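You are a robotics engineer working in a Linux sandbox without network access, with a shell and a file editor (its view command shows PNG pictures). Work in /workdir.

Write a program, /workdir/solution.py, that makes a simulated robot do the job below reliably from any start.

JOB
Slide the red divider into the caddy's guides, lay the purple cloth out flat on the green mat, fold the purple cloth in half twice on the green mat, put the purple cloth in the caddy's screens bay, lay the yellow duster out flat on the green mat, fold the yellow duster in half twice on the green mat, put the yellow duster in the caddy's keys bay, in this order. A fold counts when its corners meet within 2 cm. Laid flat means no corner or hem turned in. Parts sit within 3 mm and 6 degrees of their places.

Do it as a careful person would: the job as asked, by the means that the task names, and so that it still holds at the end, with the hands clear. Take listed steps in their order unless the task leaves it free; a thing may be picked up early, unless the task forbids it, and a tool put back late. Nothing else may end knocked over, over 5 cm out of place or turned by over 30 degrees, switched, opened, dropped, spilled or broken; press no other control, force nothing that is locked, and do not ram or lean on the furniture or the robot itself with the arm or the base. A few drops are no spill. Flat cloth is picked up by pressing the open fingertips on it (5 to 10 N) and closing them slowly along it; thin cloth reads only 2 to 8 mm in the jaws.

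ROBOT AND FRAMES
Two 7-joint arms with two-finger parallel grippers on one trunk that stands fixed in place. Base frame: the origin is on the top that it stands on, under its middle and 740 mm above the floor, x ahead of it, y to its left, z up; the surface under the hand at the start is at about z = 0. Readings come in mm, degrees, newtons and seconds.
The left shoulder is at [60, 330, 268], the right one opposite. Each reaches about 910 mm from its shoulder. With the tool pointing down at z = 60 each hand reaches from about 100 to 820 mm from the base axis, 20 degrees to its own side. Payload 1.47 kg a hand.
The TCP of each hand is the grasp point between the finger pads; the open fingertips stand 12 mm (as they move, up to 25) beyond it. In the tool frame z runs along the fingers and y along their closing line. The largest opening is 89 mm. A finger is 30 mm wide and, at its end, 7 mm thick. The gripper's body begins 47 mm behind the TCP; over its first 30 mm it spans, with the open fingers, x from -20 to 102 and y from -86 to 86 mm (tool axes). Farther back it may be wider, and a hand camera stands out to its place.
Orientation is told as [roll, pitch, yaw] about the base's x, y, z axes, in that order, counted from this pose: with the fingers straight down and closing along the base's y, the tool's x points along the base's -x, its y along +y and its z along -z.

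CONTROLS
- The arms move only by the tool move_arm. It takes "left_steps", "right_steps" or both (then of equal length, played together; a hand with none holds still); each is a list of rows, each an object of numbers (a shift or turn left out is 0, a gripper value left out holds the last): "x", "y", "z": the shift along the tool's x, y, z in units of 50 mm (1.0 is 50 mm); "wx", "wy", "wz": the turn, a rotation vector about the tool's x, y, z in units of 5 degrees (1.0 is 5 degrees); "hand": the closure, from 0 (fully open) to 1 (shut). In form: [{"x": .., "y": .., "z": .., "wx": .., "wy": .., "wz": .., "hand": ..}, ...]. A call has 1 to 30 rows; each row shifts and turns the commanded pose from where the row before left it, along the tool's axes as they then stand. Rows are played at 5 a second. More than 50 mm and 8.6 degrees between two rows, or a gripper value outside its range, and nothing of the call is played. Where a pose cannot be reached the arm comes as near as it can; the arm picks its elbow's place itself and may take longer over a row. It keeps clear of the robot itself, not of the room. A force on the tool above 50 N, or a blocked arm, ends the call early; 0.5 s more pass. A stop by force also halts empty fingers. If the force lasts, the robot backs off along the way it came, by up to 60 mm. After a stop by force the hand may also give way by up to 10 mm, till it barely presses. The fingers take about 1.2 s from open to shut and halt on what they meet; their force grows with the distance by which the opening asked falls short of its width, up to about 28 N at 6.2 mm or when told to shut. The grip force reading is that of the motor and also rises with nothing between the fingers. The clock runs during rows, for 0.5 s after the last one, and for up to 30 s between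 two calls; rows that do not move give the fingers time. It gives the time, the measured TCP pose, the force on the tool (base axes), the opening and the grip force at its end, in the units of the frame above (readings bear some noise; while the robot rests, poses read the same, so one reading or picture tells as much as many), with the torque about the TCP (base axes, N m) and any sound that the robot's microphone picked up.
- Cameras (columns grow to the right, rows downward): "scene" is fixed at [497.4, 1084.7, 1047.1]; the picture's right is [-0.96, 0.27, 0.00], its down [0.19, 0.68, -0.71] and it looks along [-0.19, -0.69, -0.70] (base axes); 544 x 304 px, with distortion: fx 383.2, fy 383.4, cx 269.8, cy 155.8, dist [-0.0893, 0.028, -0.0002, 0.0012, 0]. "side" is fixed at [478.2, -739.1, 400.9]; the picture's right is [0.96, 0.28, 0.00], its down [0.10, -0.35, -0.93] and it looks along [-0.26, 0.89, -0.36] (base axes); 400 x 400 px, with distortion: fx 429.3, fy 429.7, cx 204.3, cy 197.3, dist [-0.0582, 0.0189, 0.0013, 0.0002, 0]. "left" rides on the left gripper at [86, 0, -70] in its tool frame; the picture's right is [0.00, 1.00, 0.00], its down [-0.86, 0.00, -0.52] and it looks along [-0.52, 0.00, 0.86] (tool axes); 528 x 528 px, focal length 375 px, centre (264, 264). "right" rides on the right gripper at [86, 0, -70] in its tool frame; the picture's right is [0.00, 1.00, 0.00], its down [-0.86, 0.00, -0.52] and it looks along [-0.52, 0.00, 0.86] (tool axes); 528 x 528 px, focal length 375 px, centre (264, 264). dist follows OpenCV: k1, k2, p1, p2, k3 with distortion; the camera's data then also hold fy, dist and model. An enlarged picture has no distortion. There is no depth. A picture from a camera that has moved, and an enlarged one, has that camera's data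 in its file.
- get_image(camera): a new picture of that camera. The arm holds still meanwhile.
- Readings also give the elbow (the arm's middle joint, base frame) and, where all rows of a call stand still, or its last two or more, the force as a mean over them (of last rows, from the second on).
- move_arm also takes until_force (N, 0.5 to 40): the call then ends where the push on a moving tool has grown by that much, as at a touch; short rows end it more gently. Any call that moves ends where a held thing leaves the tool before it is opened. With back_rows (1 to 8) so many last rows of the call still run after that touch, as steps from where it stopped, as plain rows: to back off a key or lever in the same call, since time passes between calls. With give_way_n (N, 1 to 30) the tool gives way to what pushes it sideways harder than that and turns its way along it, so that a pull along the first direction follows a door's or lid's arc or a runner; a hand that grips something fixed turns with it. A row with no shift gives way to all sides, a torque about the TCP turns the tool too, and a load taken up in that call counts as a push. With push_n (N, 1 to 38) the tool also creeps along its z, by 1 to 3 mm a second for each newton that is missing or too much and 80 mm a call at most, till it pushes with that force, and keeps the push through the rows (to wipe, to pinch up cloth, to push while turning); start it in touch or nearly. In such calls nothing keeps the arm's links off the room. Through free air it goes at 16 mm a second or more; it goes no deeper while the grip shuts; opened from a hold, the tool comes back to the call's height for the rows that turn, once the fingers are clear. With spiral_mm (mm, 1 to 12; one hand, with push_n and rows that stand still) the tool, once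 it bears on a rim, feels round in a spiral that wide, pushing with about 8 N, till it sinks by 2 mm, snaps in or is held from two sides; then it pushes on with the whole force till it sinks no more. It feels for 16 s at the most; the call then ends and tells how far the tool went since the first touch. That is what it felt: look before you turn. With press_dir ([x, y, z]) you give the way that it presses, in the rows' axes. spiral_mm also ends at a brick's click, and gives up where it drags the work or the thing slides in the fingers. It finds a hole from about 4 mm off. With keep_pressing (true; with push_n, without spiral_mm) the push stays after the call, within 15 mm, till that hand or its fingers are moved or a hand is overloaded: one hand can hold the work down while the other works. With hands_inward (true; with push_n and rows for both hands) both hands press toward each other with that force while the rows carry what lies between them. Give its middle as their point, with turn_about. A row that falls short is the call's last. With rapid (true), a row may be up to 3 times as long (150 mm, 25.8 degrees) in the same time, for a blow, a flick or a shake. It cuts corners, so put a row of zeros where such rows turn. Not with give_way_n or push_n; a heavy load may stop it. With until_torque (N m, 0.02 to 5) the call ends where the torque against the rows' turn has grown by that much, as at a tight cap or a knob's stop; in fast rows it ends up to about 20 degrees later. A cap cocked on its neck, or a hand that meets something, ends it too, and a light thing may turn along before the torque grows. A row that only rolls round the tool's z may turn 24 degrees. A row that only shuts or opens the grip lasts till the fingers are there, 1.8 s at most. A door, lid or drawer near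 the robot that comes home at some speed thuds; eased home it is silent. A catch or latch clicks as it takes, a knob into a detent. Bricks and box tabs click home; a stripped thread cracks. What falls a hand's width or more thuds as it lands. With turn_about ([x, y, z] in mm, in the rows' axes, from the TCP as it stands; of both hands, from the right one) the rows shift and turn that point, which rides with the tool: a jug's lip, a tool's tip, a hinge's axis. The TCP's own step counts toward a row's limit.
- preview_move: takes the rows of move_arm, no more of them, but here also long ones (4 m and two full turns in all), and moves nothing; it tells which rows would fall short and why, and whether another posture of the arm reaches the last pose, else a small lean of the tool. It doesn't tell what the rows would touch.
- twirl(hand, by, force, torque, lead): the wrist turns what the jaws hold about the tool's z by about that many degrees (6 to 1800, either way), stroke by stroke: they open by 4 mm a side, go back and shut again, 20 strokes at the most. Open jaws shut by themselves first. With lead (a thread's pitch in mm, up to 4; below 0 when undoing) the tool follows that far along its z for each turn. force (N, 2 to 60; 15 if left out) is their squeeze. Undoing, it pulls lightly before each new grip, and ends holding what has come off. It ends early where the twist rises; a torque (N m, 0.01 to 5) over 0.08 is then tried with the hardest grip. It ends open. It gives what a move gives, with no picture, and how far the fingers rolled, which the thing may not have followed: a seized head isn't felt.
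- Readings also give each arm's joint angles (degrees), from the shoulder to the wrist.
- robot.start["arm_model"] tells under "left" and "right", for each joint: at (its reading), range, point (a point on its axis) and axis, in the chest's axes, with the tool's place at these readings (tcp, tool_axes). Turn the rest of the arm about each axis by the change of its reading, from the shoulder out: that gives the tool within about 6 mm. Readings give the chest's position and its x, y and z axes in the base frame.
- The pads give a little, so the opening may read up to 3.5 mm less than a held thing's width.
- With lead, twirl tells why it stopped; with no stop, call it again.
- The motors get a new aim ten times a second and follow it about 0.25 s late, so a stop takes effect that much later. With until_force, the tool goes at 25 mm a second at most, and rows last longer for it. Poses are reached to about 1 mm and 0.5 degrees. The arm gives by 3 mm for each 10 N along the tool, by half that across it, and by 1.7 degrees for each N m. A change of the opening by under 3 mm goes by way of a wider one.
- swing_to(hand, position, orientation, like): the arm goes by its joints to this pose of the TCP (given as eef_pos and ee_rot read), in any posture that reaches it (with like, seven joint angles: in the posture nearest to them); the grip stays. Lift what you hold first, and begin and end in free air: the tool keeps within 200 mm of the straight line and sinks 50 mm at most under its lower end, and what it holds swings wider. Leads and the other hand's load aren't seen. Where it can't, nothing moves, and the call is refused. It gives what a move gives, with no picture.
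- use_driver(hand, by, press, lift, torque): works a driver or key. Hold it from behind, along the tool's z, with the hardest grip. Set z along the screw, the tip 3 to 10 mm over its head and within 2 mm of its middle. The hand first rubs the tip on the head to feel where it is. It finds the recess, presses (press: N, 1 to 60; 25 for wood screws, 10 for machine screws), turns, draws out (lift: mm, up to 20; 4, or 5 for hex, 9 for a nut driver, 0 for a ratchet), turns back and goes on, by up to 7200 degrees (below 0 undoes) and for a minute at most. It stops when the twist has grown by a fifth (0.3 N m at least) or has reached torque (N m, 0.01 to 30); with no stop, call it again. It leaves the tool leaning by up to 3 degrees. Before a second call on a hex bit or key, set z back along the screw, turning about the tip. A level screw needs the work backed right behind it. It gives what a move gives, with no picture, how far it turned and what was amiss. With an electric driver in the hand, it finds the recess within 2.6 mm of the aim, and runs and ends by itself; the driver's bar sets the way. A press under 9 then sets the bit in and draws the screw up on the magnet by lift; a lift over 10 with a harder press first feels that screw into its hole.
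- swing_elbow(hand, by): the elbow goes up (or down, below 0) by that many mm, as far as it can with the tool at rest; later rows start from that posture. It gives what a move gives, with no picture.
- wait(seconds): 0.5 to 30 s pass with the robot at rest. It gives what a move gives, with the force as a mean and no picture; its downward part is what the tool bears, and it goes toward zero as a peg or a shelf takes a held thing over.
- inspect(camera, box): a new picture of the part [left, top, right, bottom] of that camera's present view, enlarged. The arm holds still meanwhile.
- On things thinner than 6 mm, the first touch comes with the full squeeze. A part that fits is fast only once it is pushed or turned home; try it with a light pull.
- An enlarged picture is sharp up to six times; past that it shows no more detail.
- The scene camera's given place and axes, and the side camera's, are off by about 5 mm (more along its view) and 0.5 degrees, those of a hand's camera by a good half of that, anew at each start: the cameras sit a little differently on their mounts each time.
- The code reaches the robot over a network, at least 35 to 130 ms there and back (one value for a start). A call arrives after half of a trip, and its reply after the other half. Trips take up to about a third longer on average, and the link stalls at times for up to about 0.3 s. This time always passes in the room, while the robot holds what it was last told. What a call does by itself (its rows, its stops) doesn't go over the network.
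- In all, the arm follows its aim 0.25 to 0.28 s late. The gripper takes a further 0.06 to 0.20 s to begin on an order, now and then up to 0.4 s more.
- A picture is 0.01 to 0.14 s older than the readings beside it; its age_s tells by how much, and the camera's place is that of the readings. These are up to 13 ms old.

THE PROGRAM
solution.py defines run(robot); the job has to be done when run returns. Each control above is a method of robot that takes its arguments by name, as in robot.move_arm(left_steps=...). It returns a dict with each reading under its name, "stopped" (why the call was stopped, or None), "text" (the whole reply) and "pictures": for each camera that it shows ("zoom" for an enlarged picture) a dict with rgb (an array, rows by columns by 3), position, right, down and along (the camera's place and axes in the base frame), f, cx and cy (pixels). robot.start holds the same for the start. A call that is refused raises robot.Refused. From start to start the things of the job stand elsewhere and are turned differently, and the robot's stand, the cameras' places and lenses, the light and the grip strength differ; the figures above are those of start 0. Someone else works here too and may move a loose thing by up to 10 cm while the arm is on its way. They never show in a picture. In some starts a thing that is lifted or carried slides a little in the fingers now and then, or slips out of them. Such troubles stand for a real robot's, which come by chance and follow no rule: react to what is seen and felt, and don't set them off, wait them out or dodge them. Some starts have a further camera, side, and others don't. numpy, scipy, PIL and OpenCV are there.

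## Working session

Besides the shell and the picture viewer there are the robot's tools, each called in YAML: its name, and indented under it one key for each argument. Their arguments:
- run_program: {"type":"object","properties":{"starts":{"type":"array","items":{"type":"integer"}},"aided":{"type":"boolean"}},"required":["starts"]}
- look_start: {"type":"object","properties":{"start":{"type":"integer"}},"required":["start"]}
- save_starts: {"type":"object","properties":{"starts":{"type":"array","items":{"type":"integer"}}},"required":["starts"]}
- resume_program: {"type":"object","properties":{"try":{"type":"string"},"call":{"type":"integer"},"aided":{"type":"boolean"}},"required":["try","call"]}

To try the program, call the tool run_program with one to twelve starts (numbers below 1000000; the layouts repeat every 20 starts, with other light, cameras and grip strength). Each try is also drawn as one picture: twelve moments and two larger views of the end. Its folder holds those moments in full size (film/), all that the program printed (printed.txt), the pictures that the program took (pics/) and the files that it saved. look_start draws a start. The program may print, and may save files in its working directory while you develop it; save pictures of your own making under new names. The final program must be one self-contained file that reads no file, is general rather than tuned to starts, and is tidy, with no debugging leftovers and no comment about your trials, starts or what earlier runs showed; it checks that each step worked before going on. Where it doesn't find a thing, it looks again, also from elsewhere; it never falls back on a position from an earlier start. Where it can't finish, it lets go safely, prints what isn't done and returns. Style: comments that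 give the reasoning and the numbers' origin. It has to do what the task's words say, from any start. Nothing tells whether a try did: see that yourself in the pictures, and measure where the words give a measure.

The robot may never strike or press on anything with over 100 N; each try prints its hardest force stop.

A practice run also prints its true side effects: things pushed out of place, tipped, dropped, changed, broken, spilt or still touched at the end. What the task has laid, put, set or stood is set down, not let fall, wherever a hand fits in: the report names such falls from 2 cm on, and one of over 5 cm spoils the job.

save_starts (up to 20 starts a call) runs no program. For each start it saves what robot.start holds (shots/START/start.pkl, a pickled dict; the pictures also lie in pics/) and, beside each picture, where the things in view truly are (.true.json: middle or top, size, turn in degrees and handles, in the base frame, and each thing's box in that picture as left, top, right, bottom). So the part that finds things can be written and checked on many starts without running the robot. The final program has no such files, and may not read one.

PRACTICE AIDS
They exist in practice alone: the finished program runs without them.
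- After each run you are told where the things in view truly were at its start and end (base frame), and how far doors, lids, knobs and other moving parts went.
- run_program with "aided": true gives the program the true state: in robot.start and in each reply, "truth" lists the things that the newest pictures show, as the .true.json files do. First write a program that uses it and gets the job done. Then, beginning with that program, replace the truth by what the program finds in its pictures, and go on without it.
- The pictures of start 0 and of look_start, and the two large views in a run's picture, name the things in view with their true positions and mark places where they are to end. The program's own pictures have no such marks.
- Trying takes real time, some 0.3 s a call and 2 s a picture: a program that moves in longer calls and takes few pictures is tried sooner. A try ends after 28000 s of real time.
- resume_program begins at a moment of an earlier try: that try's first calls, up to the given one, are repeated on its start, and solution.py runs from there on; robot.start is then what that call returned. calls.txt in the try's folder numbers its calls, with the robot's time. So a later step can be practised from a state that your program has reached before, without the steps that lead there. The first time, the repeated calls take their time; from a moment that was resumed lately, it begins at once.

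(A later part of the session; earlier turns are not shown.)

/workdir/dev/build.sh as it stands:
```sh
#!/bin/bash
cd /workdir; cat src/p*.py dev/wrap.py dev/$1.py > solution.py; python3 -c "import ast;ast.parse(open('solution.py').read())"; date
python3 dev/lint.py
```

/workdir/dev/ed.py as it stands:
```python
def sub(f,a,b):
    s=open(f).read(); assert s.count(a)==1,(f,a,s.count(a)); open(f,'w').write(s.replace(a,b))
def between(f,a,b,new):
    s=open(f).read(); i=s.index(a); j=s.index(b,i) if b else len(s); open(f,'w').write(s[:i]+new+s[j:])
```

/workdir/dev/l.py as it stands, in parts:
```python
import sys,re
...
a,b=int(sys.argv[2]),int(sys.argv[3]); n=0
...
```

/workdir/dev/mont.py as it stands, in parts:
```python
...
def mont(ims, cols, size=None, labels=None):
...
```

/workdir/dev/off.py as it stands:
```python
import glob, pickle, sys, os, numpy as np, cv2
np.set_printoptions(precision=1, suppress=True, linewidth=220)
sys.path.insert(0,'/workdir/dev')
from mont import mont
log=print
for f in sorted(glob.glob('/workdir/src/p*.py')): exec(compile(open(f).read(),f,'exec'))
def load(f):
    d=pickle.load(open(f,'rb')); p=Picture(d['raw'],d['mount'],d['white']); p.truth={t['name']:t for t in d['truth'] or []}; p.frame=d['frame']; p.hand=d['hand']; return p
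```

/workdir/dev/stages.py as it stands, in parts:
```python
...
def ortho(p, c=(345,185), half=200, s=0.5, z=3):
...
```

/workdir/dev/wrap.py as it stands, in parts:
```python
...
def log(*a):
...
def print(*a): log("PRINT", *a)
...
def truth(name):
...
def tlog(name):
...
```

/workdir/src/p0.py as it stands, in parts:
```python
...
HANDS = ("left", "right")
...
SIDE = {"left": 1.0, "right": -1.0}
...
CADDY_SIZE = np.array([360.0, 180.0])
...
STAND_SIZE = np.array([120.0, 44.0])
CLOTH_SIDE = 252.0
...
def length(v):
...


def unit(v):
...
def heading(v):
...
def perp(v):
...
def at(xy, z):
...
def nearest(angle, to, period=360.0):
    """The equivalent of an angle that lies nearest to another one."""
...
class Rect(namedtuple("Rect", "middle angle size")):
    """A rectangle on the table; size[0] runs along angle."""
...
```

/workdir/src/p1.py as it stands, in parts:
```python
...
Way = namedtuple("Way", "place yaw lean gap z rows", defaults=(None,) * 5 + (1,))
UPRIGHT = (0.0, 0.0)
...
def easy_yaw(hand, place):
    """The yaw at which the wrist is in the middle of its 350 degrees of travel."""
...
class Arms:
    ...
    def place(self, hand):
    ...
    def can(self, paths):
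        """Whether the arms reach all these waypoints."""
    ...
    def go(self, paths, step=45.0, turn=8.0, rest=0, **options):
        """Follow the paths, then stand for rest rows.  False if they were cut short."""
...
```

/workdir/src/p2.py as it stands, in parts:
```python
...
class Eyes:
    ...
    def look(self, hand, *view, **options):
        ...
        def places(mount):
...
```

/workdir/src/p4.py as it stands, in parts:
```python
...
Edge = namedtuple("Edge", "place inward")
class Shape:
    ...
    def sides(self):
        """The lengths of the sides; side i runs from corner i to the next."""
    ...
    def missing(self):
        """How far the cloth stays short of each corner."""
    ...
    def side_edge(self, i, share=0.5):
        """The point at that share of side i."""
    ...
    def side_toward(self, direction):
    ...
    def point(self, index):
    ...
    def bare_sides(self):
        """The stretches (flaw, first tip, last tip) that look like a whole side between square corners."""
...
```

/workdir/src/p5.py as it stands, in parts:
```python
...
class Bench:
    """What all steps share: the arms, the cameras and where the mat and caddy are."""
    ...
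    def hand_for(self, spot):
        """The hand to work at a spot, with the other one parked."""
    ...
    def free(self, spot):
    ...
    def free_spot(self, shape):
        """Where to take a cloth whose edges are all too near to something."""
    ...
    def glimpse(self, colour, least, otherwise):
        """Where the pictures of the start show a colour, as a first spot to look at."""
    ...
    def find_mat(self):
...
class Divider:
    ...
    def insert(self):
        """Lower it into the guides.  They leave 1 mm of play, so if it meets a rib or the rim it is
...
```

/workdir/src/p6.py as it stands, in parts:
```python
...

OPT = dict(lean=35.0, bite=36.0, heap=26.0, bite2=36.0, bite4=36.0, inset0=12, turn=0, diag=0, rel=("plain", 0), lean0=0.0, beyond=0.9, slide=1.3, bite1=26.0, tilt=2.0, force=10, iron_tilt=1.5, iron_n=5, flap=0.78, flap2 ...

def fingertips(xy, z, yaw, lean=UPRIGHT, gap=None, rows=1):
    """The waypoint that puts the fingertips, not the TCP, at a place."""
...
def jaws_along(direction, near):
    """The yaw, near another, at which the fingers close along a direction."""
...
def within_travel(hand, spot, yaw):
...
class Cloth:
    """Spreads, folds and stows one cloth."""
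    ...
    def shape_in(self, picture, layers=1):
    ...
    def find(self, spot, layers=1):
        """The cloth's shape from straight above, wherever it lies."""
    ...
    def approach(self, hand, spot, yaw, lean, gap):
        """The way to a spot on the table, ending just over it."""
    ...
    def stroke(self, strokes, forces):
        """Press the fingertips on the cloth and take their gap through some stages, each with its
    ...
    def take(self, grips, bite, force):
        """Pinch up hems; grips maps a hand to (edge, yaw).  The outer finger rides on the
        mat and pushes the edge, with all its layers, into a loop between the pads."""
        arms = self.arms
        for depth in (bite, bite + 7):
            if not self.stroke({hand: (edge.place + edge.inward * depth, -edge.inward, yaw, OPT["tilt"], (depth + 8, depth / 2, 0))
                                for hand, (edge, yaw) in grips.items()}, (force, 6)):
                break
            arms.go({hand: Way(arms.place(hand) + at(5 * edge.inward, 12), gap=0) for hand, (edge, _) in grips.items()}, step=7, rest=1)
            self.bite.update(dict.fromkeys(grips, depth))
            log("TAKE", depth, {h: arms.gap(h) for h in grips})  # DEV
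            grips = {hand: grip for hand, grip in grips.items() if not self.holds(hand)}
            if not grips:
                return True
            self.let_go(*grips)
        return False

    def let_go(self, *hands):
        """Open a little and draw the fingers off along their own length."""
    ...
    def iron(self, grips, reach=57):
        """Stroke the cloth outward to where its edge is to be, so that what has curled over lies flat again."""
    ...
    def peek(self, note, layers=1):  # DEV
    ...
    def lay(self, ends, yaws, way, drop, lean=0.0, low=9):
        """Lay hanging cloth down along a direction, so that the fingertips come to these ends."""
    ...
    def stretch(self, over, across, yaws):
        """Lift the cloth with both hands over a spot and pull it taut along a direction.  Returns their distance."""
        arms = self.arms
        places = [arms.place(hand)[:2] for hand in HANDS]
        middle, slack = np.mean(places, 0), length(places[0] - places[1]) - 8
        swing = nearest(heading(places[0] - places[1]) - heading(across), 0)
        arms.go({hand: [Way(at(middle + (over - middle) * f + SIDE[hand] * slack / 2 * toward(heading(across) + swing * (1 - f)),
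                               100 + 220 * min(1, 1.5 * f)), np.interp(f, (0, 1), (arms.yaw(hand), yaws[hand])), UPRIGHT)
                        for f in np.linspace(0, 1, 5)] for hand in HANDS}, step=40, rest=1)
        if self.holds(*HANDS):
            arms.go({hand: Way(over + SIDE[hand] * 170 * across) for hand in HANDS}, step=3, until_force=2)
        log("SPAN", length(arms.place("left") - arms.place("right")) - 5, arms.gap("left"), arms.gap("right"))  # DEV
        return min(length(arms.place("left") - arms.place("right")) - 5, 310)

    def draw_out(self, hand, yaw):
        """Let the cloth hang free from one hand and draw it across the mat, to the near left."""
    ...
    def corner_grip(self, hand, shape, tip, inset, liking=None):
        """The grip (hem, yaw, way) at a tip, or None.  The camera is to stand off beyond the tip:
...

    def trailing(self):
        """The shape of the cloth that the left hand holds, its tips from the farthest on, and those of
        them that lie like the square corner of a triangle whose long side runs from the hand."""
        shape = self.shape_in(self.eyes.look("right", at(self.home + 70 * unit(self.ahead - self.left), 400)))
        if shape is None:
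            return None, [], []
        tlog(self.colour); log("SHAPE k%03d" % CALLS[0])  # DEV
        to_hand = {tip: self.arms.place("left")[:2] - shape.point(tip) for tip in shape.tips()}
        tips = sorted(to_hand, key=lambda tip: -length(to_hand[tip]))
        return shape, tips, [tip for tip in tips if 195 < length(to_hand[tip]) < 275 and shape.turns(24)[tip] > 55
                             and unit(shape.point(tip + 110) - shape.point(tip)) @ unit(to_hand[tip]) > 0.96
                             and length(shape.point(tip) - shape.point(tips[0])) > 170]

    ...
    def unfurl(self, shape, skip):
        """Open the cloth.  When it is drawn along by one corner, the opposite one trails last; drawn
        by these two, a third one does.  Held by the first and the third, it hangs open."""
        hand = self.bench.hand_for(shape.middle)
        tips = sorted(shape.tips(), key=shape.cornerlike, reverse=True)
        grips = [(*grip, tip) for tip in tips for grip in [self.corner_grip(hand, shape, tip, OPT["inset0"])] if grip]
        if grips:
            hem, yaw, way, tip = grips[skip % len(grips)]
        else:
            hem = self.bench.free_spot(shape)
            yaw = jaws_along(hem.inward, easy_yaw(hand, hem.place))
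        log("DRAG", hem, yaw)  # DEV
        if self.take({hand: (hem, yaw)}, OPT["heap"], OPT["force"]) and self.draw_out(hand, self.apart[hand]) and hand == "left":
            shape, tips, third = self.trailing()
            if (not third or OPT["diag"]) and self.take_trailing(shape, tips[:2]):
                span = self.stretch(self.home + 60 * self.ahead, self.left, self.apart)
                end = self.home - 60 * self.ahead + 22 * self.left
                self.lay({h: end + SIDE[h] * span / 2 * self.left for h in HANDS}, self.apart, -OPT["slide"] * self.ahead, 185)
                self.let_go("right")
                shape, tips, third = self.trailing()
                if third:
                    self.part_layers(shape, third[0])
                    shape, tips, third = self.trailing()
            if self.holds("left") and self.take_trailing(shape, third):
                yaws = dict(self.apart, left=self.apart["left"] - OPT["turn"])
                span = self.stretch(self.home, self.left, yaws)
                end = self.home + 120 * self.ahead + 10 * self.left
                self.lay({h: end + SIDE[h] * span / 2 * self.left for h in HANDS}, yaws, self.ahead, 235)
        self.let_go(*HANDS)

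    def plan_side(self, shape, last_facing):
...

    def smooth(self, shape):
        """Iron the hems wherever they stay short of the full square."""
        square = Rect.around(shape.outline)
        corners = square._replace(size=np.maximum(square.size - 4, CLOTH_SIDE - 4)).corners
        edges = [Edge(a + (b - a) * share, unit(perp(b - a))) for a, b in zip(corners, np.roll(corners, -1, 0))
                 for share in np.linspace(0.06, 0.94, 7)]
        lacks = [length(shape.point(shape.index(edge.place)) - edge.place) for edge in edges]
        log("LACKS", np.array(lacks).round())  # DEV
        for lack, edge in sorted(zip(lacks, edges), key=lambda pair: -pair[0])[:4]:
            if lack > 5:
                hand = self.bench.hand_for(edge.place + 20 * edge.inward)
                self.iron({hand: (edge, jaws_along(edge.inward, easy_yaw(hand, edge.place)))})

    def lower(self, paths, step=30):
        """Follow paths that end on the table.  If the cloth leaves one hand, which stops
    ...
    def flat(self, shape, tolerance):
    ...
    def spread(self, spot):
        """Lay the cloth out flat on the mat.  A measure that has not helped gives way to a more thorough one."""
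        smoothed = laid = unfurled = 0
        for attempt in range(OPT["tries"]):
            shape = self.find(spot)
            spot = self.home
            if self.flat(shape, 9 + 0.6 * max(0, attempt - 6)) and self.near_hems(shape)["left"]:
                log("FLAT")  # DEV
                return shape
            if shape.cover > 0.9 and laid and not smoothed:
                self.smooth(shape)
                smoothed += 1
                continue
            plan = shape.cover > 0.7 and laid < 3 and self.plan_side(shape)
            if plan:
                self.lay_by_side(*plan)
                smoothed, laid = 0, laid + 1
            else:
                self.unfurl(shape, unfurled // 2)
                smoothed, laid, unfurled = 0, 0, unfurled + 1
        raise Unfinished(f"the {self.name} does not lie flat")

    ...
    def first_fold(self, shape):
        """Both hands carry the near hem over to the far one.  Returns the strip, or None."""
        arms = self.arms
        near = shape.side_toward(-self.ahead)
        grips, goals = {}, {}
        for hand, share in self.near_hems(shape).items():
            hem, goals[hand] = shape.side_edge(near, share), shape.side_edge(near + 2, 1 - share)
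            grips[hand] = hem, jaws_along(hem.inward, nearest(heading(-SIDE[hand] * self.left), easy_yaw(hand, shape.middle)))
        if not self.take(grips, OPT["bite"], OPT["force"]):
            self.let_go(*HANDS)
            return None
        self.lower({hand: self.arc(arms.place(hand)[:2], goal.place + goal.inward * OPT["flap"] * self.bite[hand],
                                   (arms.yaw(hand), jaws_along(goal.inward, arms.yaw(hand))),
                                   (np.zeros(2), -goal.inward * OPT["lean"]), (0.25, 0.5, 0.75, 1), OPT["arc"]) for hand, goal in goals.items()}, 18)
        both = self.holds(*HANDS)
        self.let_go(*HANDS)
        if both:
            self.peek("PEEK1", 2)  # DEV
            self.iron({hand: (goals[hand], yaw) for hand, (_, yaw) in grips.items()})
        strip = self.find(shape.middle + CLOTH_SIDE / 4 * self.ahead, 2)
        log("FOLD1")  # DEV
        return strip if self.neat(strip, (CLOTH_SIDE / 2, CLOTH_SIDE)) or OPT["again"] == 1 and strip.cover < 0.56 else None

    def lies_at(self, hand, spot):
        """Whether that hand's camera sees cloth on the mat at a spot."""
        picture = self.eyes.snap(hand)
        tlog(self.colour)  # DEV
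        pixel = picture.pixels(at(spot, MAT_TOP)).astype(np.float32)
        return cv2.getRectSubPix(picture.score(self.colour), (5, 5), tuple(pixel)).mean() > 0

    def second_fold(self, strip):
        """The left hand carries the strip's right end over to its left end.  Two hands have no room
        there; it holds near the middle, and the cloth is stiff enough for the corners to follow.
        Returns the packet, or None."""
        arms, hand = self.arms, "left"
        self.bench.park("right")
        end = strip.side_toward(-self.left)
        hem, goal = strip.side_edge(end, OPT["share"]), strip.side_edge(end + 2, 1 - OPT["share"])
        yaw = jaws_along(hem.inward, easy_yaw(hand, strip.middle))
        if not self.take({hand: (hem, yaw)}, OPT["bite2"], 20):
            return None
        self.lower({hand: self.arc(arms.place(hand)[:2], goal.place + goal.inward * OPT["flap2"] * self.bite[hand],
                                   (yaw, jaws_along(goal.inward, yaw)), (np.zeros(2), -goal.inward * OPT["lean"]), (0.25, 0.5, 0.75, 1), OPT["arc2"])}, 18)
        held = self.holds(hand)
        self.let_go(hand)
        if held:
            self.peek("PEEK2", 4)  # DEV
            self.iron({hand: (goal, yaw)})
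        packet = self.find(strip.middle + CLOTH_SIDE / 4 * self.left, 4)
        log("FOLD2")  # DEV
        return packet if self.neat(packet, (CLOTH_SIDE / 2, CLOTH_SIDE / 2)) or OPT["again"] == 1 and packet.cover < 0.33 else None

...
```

View /workdir/tmp/m.png

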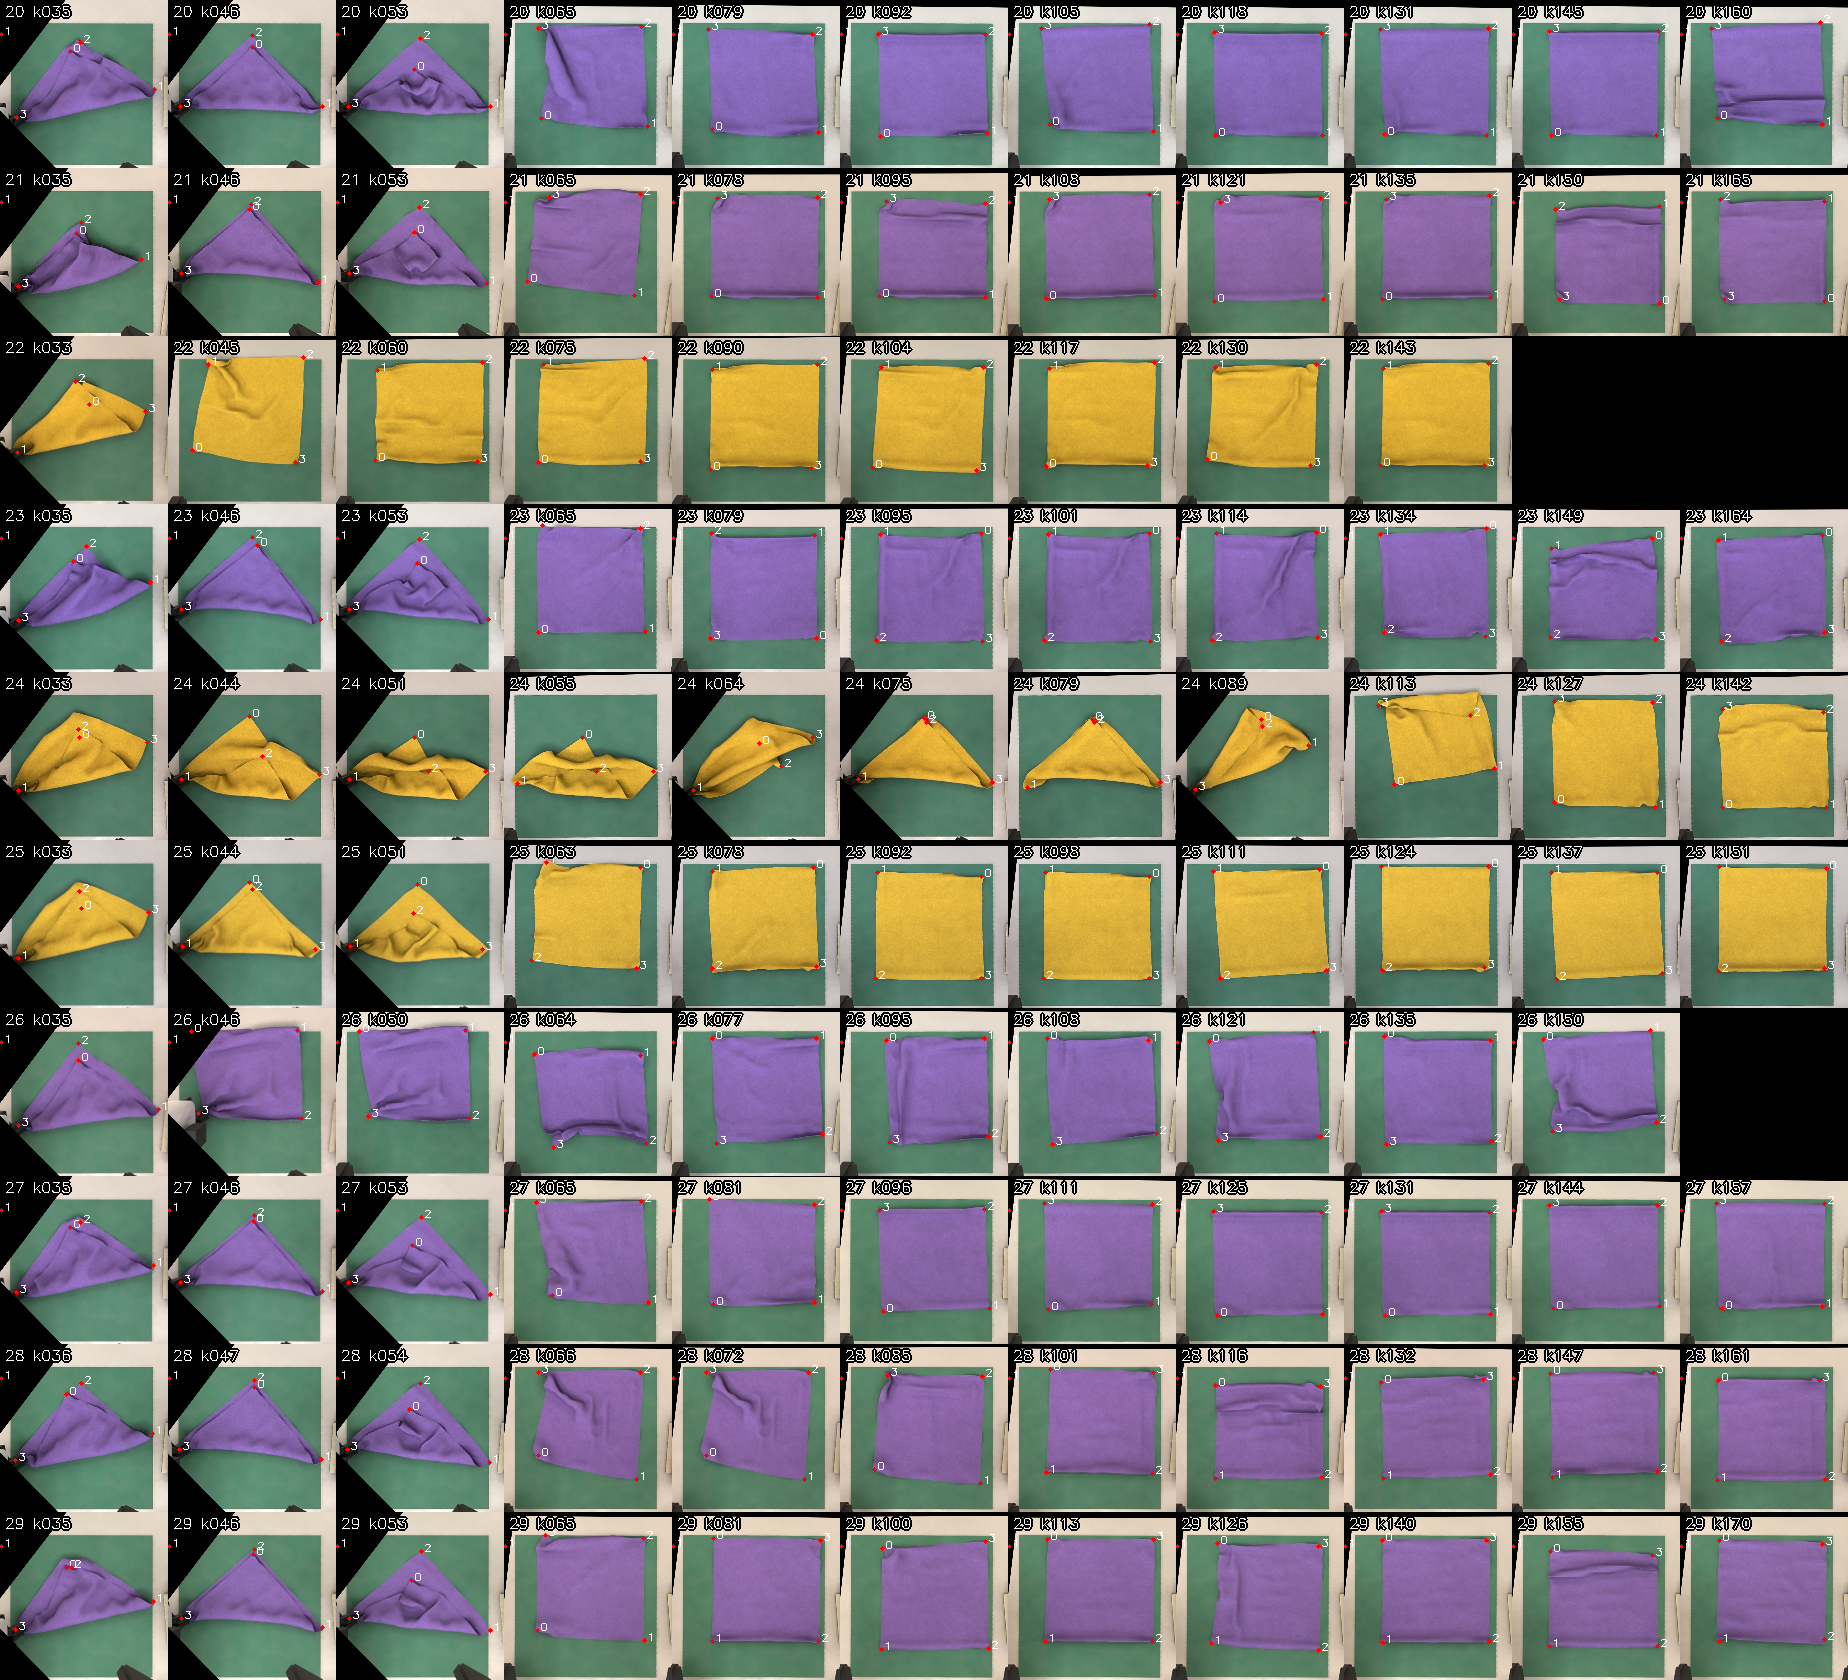

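```bash
cd /workdir && cat > tmp/zz.py <<'P'
import sys; sys.path.insert(0,'/workdir/dev')
from stages import *
ims=[];L=[]
for a in sys.argv[5:]:
    s,k,*xy=a.split(','); p=load('/workdir/runs/%s_start%s/k%03d.pkl'%(sys.argv[1],s,int(k)))
    ims.append(ortho(p,tuple(map(float,xy)) or (352,168),float(sys.argv[2]),float(sys.argv[3]))); L.append(s+' '+k)
    print(a,[(t['top_z'],[c[2] for c in t['own_corners']]) for t in p.truth.values() if 'own_corners' in t and t['centre'][1]<400])
cv2.imwrite('/workdir/tmp/m.png',mont(ims,int(sys.argv[4]),None,L))
P
python3 tmp/zz.py 036 145 1.6 4 20,79 20,92 20,118 20,131 27,125 25,124 29,113 28,161
```

```text
20,79 [(16.0, [3.0, 6.0, 3.0, 3.0])]
20,92 [(15.0, [3.0, 11.0, 3.0, 3.0])]
20,118 [(14.0, [6.0, 7.0, 3.0, 3.0])]
20,131 [(15.0, [5.0, 9.0, 3.0, 3.0])]
27,125 [(13.0, [3.0, 5.0, 3.0, 3.0])]
25,124 [(16.0, [3.0, 5.0, 3.0, 3.0])]
29,113 [(16.0, [9.0, 4.0, 3.0, 7.0])]
28,161 [(17.0, [3.0, 3.0, 3.0, 3.0])]
```

View /workdir/tmp/m.png

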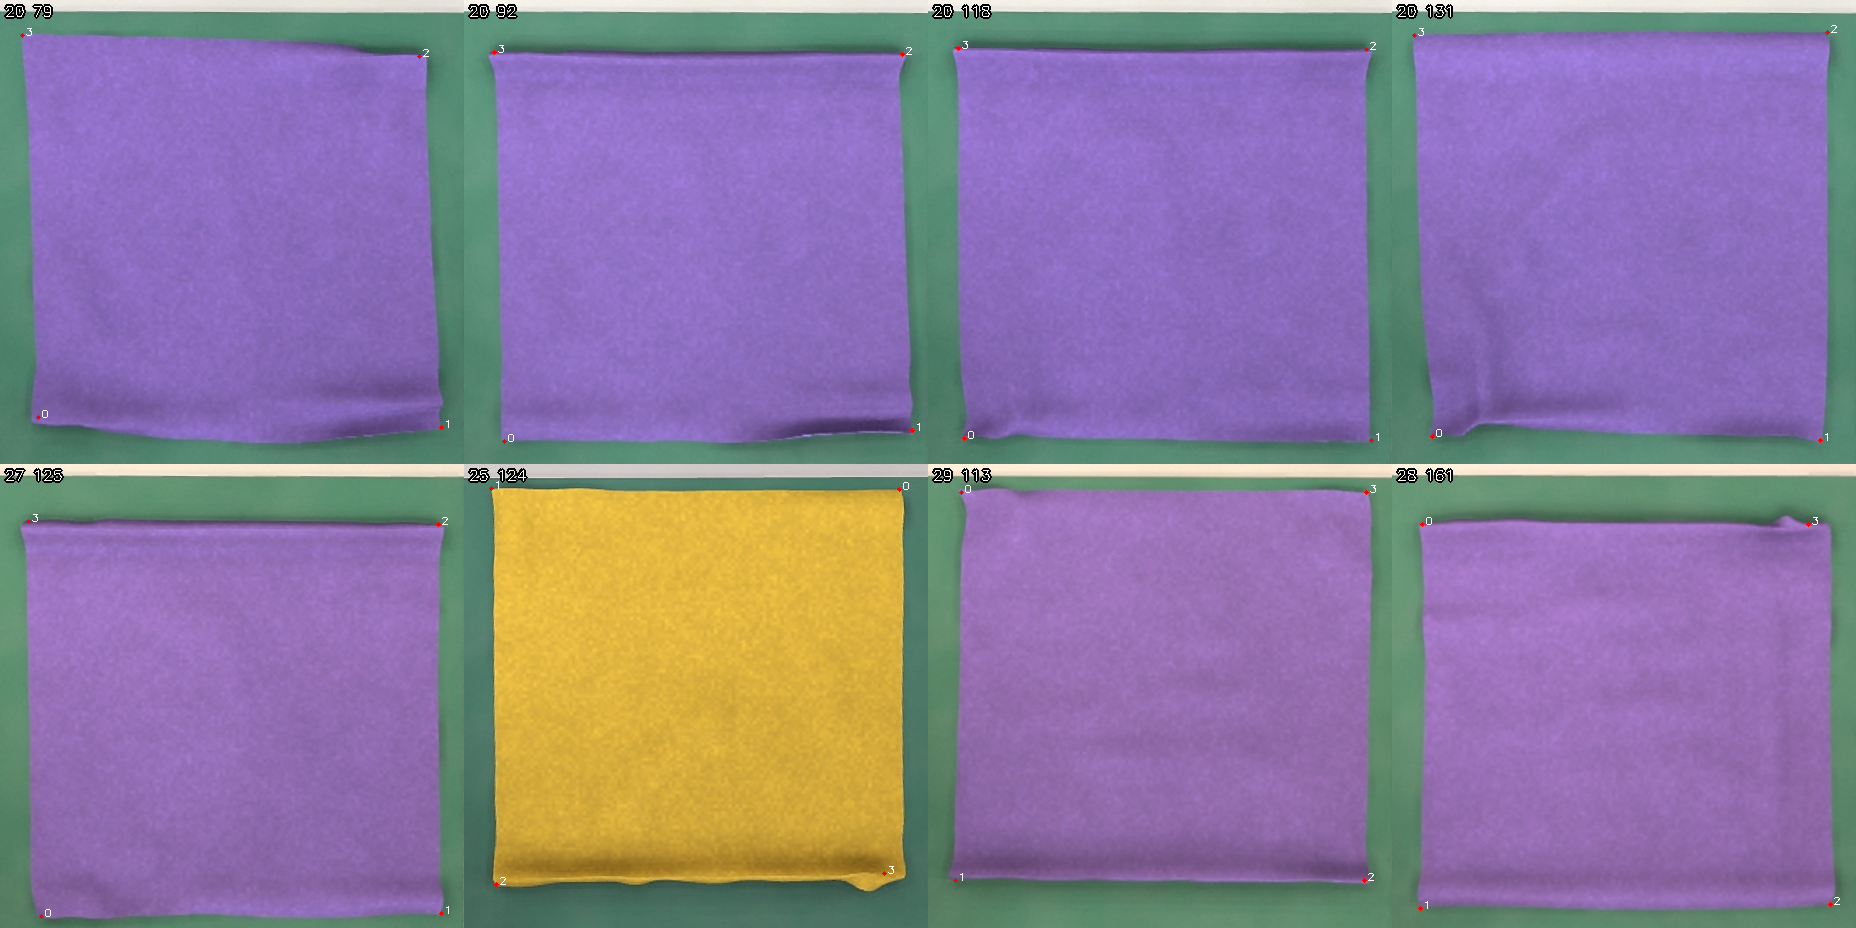

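```bash
cd /workdir && python3 dev/l.py 036_start22 47 51; python3 dev/l.py 036_start24 74 76;  python3 dev/l.py 036_start25 129 131; grep -h "push_n': 6" runs/03[3-6]_*/log.txt | wc -l; grep -h "push_n" runs/03[0-6]_*/log.txt | grep STOP | sed -E 's/.*(\{.push_n.*)/\1/' | cut -c1-130
```

```text
mv#47 22 l [274 305 43 -97 -1 0 ] F[-0 -0 0] o35.5 r [250 99 42 -277 -1 0] F[-0 -0 0] o35.6
mv#48 3 l [278 302 32 -97 -1 0 ] F[-0 0 0 ] o35.5 r [250 100 31 -277 -1 0] F[-0 -0 -0] o35.6
mv#49 11 l [290 300 27 -97 -1 0] F[-2 -1 11] o13.6 r [260 100 27 -277 -1 0] F[-3 -3 9] o12.9 {'push_n': 10}
mv#50 4 l [295 299 28 -97 -1 0] F[1 -0 2] o1.9 r [265 100 27 -277 -2 0] F[-0 -0 0] o2.1 {'push_n': 6} STOP row 4 (left hand):  50 N ; the commanded pose is now the mea
mv#51 3 l [300 298 39 -97 -1 0] F[0 0 0] o1.9 r [269 99 39 -277 -2 0] F[-0 0 0] o2.1
TAKE 28 {'left': 1, 'right': 2}
mv#74 20 r [366 70 305 -127 -11 -15] F[0 0 0] o88.3
TRUTH k075 [[434, 183, 23], [289, 342, 22], [424, 178, 23], [281, 22, 14]] open 0.42 top 34
SHAPE k075
mv#76 5 l [288 342 112 -89 -0 -0] F[-1 -0 0] o13.5 r [358 58 348 -127 -11 -15] F[0 0 -0] o88.3
mv#129 3 l [463 273 28 -90 1 -0] F[4 -1 4] o6.3 r [461 63 27 -270 1 -0] F[1 -0 4] o2.0 {'push_n': 6}
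mv#130 3 l [456 274 35 -90 1 -0] F[-0 0 1] o1.6 r [454 62 32 -270 2 -0] F[-0 -0 0] o2.0 STOP row 3 (left hand): the held thing left the tool
TAKE 22 {'left': 1, 'right': 2}
mv#131 12 l [349 267 319 -90 -0 0] F[0 0 -0] o1.6 r [350 62 320 -269 -0 -0 ] F[-0 0 0] o2.0
227
{'push_n': 6} STOP stopped in row 5 (left hand): the force on the tool passed its limit at 50 N (the readings are from after the s
{'push_n': 6} STOP stopped in row 4 (left hand): the force on the tool passed its limit at 50 N (the readings are from after the s
```

```bash
cd /workdir && cat > tmp/e.py <<'P'
exec(open('dev/ed.py').read())
f='src/p6.py'
between(f,'    def trailing(self','    def smooth(self','''    def trailing(self, way):
        """The shape of the cloth that the left hand holds, and the two tips that lie farthest that way."""
        shape = self.shape_in(self.eyes.look("right", at(self.home + 70 * unit(self.ahead - self.left), 400)))
        tlog(self.colour); log("SHAPE k%03d" % CALLS[0])  # DEV
        return shape, sorted(shape.tips() if shape else [], key=lambda tip: -shape.point(tip) @ way)[:2]

    def take_trailing(self, way):
        shape, tips = self.trailing(way)
        for tip in tips:
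            liking = nearest(heading(self.arms.place("left")[:2] - shape.point(tip)), self.apart["right"])
            grip = self.corner_grip("right", shape, tip, OPT["inset0"], liking)
            log("TRAIL", grip)  # DEV
            if grip:
                return self.take({"right": grip[:2]}, OPT["bite1"], OPT["force"])
        return False

    def part_layers(self):
        """Stroke the upper layer back from the farthest tip, so that the lower one can be taken alone."""
        shape, tips = self.trailing(self.ahead)
        for tip in tips[:1]:
            log("NOTE part")  # DEV
            self.stroke({"right": (shape.point(tip), -self.ahead, self.apart["right"], 1.5, (50, 86))}, [4])
            self.arms.go({"right": Way(self.arms.place("right")[:2] - 25 * self.ahead)}, step=5, push_n=4)
            self.arms.go({"right": Way(z=100)})

    def unfurl(self, shape, skip):
        """Open the cloth.  When it is drawn along by one corner, the opposite one trails last; drawn
        by these two, a third one does.  Held by the first and the third, it hangs open."""
        hand = self.bench.hand_for(shape.middle)
        tips = sorted(shape.tips(), key=shape.cornerlike, reverse=True)
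        grips = [grip for tip in tips for grip in [self.corner_grip(hand, shape, tip, OPT["inset0"])] if grip]
        if grips:
            hem, yaw, _ = grips[skip % len(grips)]
        else:
            hem = self.bench.free_spot(shape)
            yaw = jaws_along(hem.inward, easy_yaw(hand, hem.place))
        log("DRAG", hem, yaw)  # DEV
        if not (self.take({hand: (hem, yaw)}, OPT["heap"], OPT["force"]) and self.draw_out(hand, self.apart[hand])
                and hand == "left" and self.take_trailing(0.5 * self.ahead - self.left)):
            return
        span = self.stretch(self.home + 40 * self.ahead, self.left, self.apart)
        if span > CLOTH_SIDE:
            end = self.home - 60 * self.ahead + 22 * self.left
            if not self.lay({h: end + SIDE[h] * span / 2 * self.left for h in HANDS}, self.apart, -OPT["slide"] * self.ahead, 185):
                return
            self.let_go("right")
            self.part_layers()
            if not self.take_trailing(self.ahead):
                return
            span = self.stretch(self.home, self.left, self.apart)
        # The left hand holds the upper layer's hem; turning it outward, as far as there is room, swings that layer open.
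        yaws = dict(self.apart, left=self.apart["left"] - np.interp(span, (150, 195), (0, OPT["turn"])))
        end = self.home + 120 * self.ahead + 10 * self.left
        self.arms.go({"left": Way(yaw=yaws["left"])}, rest=2)
        self.lay({h: end + SIDE[h] * span / 2 * self.left for h in HANDS}, yaws, self.ahead, 235)

    def plan_side(self, shape, last_facing):
        """Grips of both hands at the ends of a bare side, and whether it will face ahead (1) or back (-1)."""
        plans = []
        for (flaw, first, last), facing in itertools.product(shape.bare_sides(), (1, -1)):
            along = unit(shape.point(last) - shape.point(first))
            swing = nearest(heading(facing * along) - heading(self.left), 0)
            grips = {hand: (Edge(shape.hem(tip, way, OPT["inset"]).place, -way * along), heading(self.ahead) - 180 + swing)
                     for hand, (tip, way) in zip(HANDS, [(first, -1), (last, 1)][::-facing])}
            if (abs(swing - 5) < 105 and length(shape.point(last) - shape.point(first)) > CLOTH_SIDE - 18
                    and all(yaw == within_travel(hand, hem.place, yaw) and self.bench.free(hem.place) for hand, (hem, yaw) in grips.items())):
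                # The side that was held last may be pleated; the one that trailed is not.
                plans.append((flaw + abs(swing) / 15 - 15 * last_facing * (perp(along) @ self.ahead), grips, facing))
        for cost, grips, facing in sorted(plans, key=lambda plan: plan[0])[:5]:
            if self.arms.can({hand: self.approach(hand, hem.place + 8 * hem.inward, yaw, UPRIGHT, 34)
                              for hand, (hem, yaw) in grips.items()}):
                log("PLAN", cost, {h: (g[0].place.round().tolist(), round(g[1])) for h, g in grips.items()}, facing)  # DEV
                return grips, facing
        return None

    def lay_by_side(self, grips, facing):
        """Lift the cloth by a side, so that it hangs open, and lay it on the mat with that side going first."""
        if self.take(grips, OPT["bite"], OPT["force"]):
            yaws = dict.fromkeys(HANDS, heading(self.ahead) - 180)
            span = self.stretch(self.home, self.left, yaws)
            self.lay({hand: self.home + (CLOTH_SIDE / 2 - OPT["inset"]) * facing * self.ahead + SIDE[hand] * span / 2 * self.left
                      for hand in HANDS}, yaws, facing * self.ahead, CLOTH_SIDE - OPT["inset"], 0, OPT["low"])
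        self.let_go(*HANDS)

''')
sub(f,'turn=0, diag=0, rel=("plain", 0),','turn=145, inset=12, low=9, f1="front", bitef=28.,')
sub(f,'at(5 * edge.inward, 12)','at(2 * edge.inward, 12)')
sub(f,'length(places[0] - places[1]) - 8','length(places[0] - places[1]) - 3')
sub(f,'''            plan = shape.cover > 0.7 and laid < 3 and self.plan_side(shape)''','''            plan = shape.cover > 0.55 and laid < 3 and self.plan_side(shape, facing)''')
sub(f,'''                smoothed, laid = 0, laid + 1''','''                smoothed, laid, facing = 0, laid + 1, plan[1]''')
sub(f,'''                smoothed, laid, unfurled = 0, 0, unfurled + 1''','''                self.let_go(*HANDS)
                smoothed, laid, unfurled, facing = 0, 0, unfurled + 1, 1''')
sub(f,'smoothed = laid = unfurled = 0','smoothed = laid = unfurled = facing = 0')
sub(f,'''        if not self.take(grips, OPT["bite"], OPT["force"]):
            self.let_go(*HANDS)
            return None
''','''        if not self.take(grips, OPT["bitef"], OPT["force"]):
            self.let_go(*HANDS)
            return None
''')
between(f,'    def lies_at(','    def second_fold','')
P
python3 tmp/e.py
cat > dev/q.py <<'P'
def quick_bench(robot):
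    B = Bench(robot); B.find_mat()
    B.caddy = Rect(np.array([330., -165]), 0., CADDY_SIZE); t = truth("divider stand")
    B.stand = Rect(np.array(t["centre"][:2]), t["yaw"], STAND_SIZE)
    return B
def nth():
    x = truth("divider stand")["centre"][0]
    return int(np.argmin(np.abs(np.array([303, 203, 270, 307, 227, 286, 260, 314, 296, 292]) - x)))
def tcloth(C): return truth(C.colour + (" cloth" if C.colour == "purple" else " duster"))
P
cat > dev/b6.py <<'P'
VAR = [(22., 12, 9), (27., 12, 9), (22., 7, 9), (27., 7, 5), (22., 18, 5), (19., 12, 5)]
def side_fold(C, shape):
    arms = C.arms; near = shape.side_toward(-C.ahead); sh = 12 / CLOTH_SIDE
    hems = {"left": (shape.side_edge(near - 1, 1 - sh), shape.side_edge(near - 1, sh)), "right": (shape.side_edge(near + 1, sh), shape.side_edge(near + 1, 1 - sh))}
    if not C.take({h: (a, jaws_along(a.inward, -180)) for h, (a, b) in hems.items()}, 22, 10):
        return C.let_go(*HANDS)
    paths = {}
    for h, (a, b) in hems.items():
        p = arms.place(h)[:2]; q = b.place + 22 * b.inward
        paths[h] = [fingertips(p + (q - p) * f, 10 + 11 * f + 228 * z, arms.yaw(h), C.ahead * l) for f, z, l in ((.25, .24, 15), (.5, .37, 35), (.75, .24, 55), (1, 0, 55))]
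    C.lower(paths, 18); C.let_go(*HANDS); C.peek("PEEK1", 2)
    C.iron({h: (shape.side_edge(near + 2, s), C.apart[h]) for h, s in (("left", 0.93), ("right", 0.07))})
    strip = C.find(shape.middle + CLOTH_SIDE / 4 * C.ahead, 2); log("FOLD1")
    return strip
def dev_run(robot):
    B = quick_bench(robot); n = nth()
    colour = ("purple", "yellow")[n % 2]
    OPT.update(f1=("front", "side", "front")[n % 3], bitef=(28., 0, 22.)[n % 3], bite2=30.); log("OPT", colour, OPT["f1"], OPT["bitef"])
    C = Cloth(B, colour, colour); spot = B.glimpse(colour, 4000, C.home)
    facing = 0; k = n; last = None; un = 0
    for i in range(8):
        s = C.find(spot); spot = C.home
        if last: log("REL", last, "|", tcloth(C)["lies_open"], round(s.sides().min()), round(s.missing().max()), round(tcloth(C)["top_z"]), "k%03d" % CALLS[0])
        if k - n >= 3 and C.flat(s, 13): break
        if i == 7: return
        plan = s.cover > 0.55 and C.plan_side(s, facing); last = None
        if plan:
            v = VAR[k % len(VAR)]; k += 1
            OPT.update(bite=v[0], inset=v[1], low=v[2]); C.lay_by_side(*plan); facing = plan[1]; last = (v, facing)
        else:
            C.unfurl(s, un // 2); C.let_go(*HANDS); un += 1; facing = 1
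    strip = side_fold(C, s) if OPT["f1"] == "side" else C.first_fold(s)
    if strip: C.second_fold(strip)
P
cat dev/q.py dev/b6.py > dev/d6.py; dev/build.sh d6
```

```text
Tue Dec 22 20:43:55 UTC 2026
attr? from_matrix 463
attr? from_matrix 181
unused ['layout']
opt {'lean0', 'beyond'}
```

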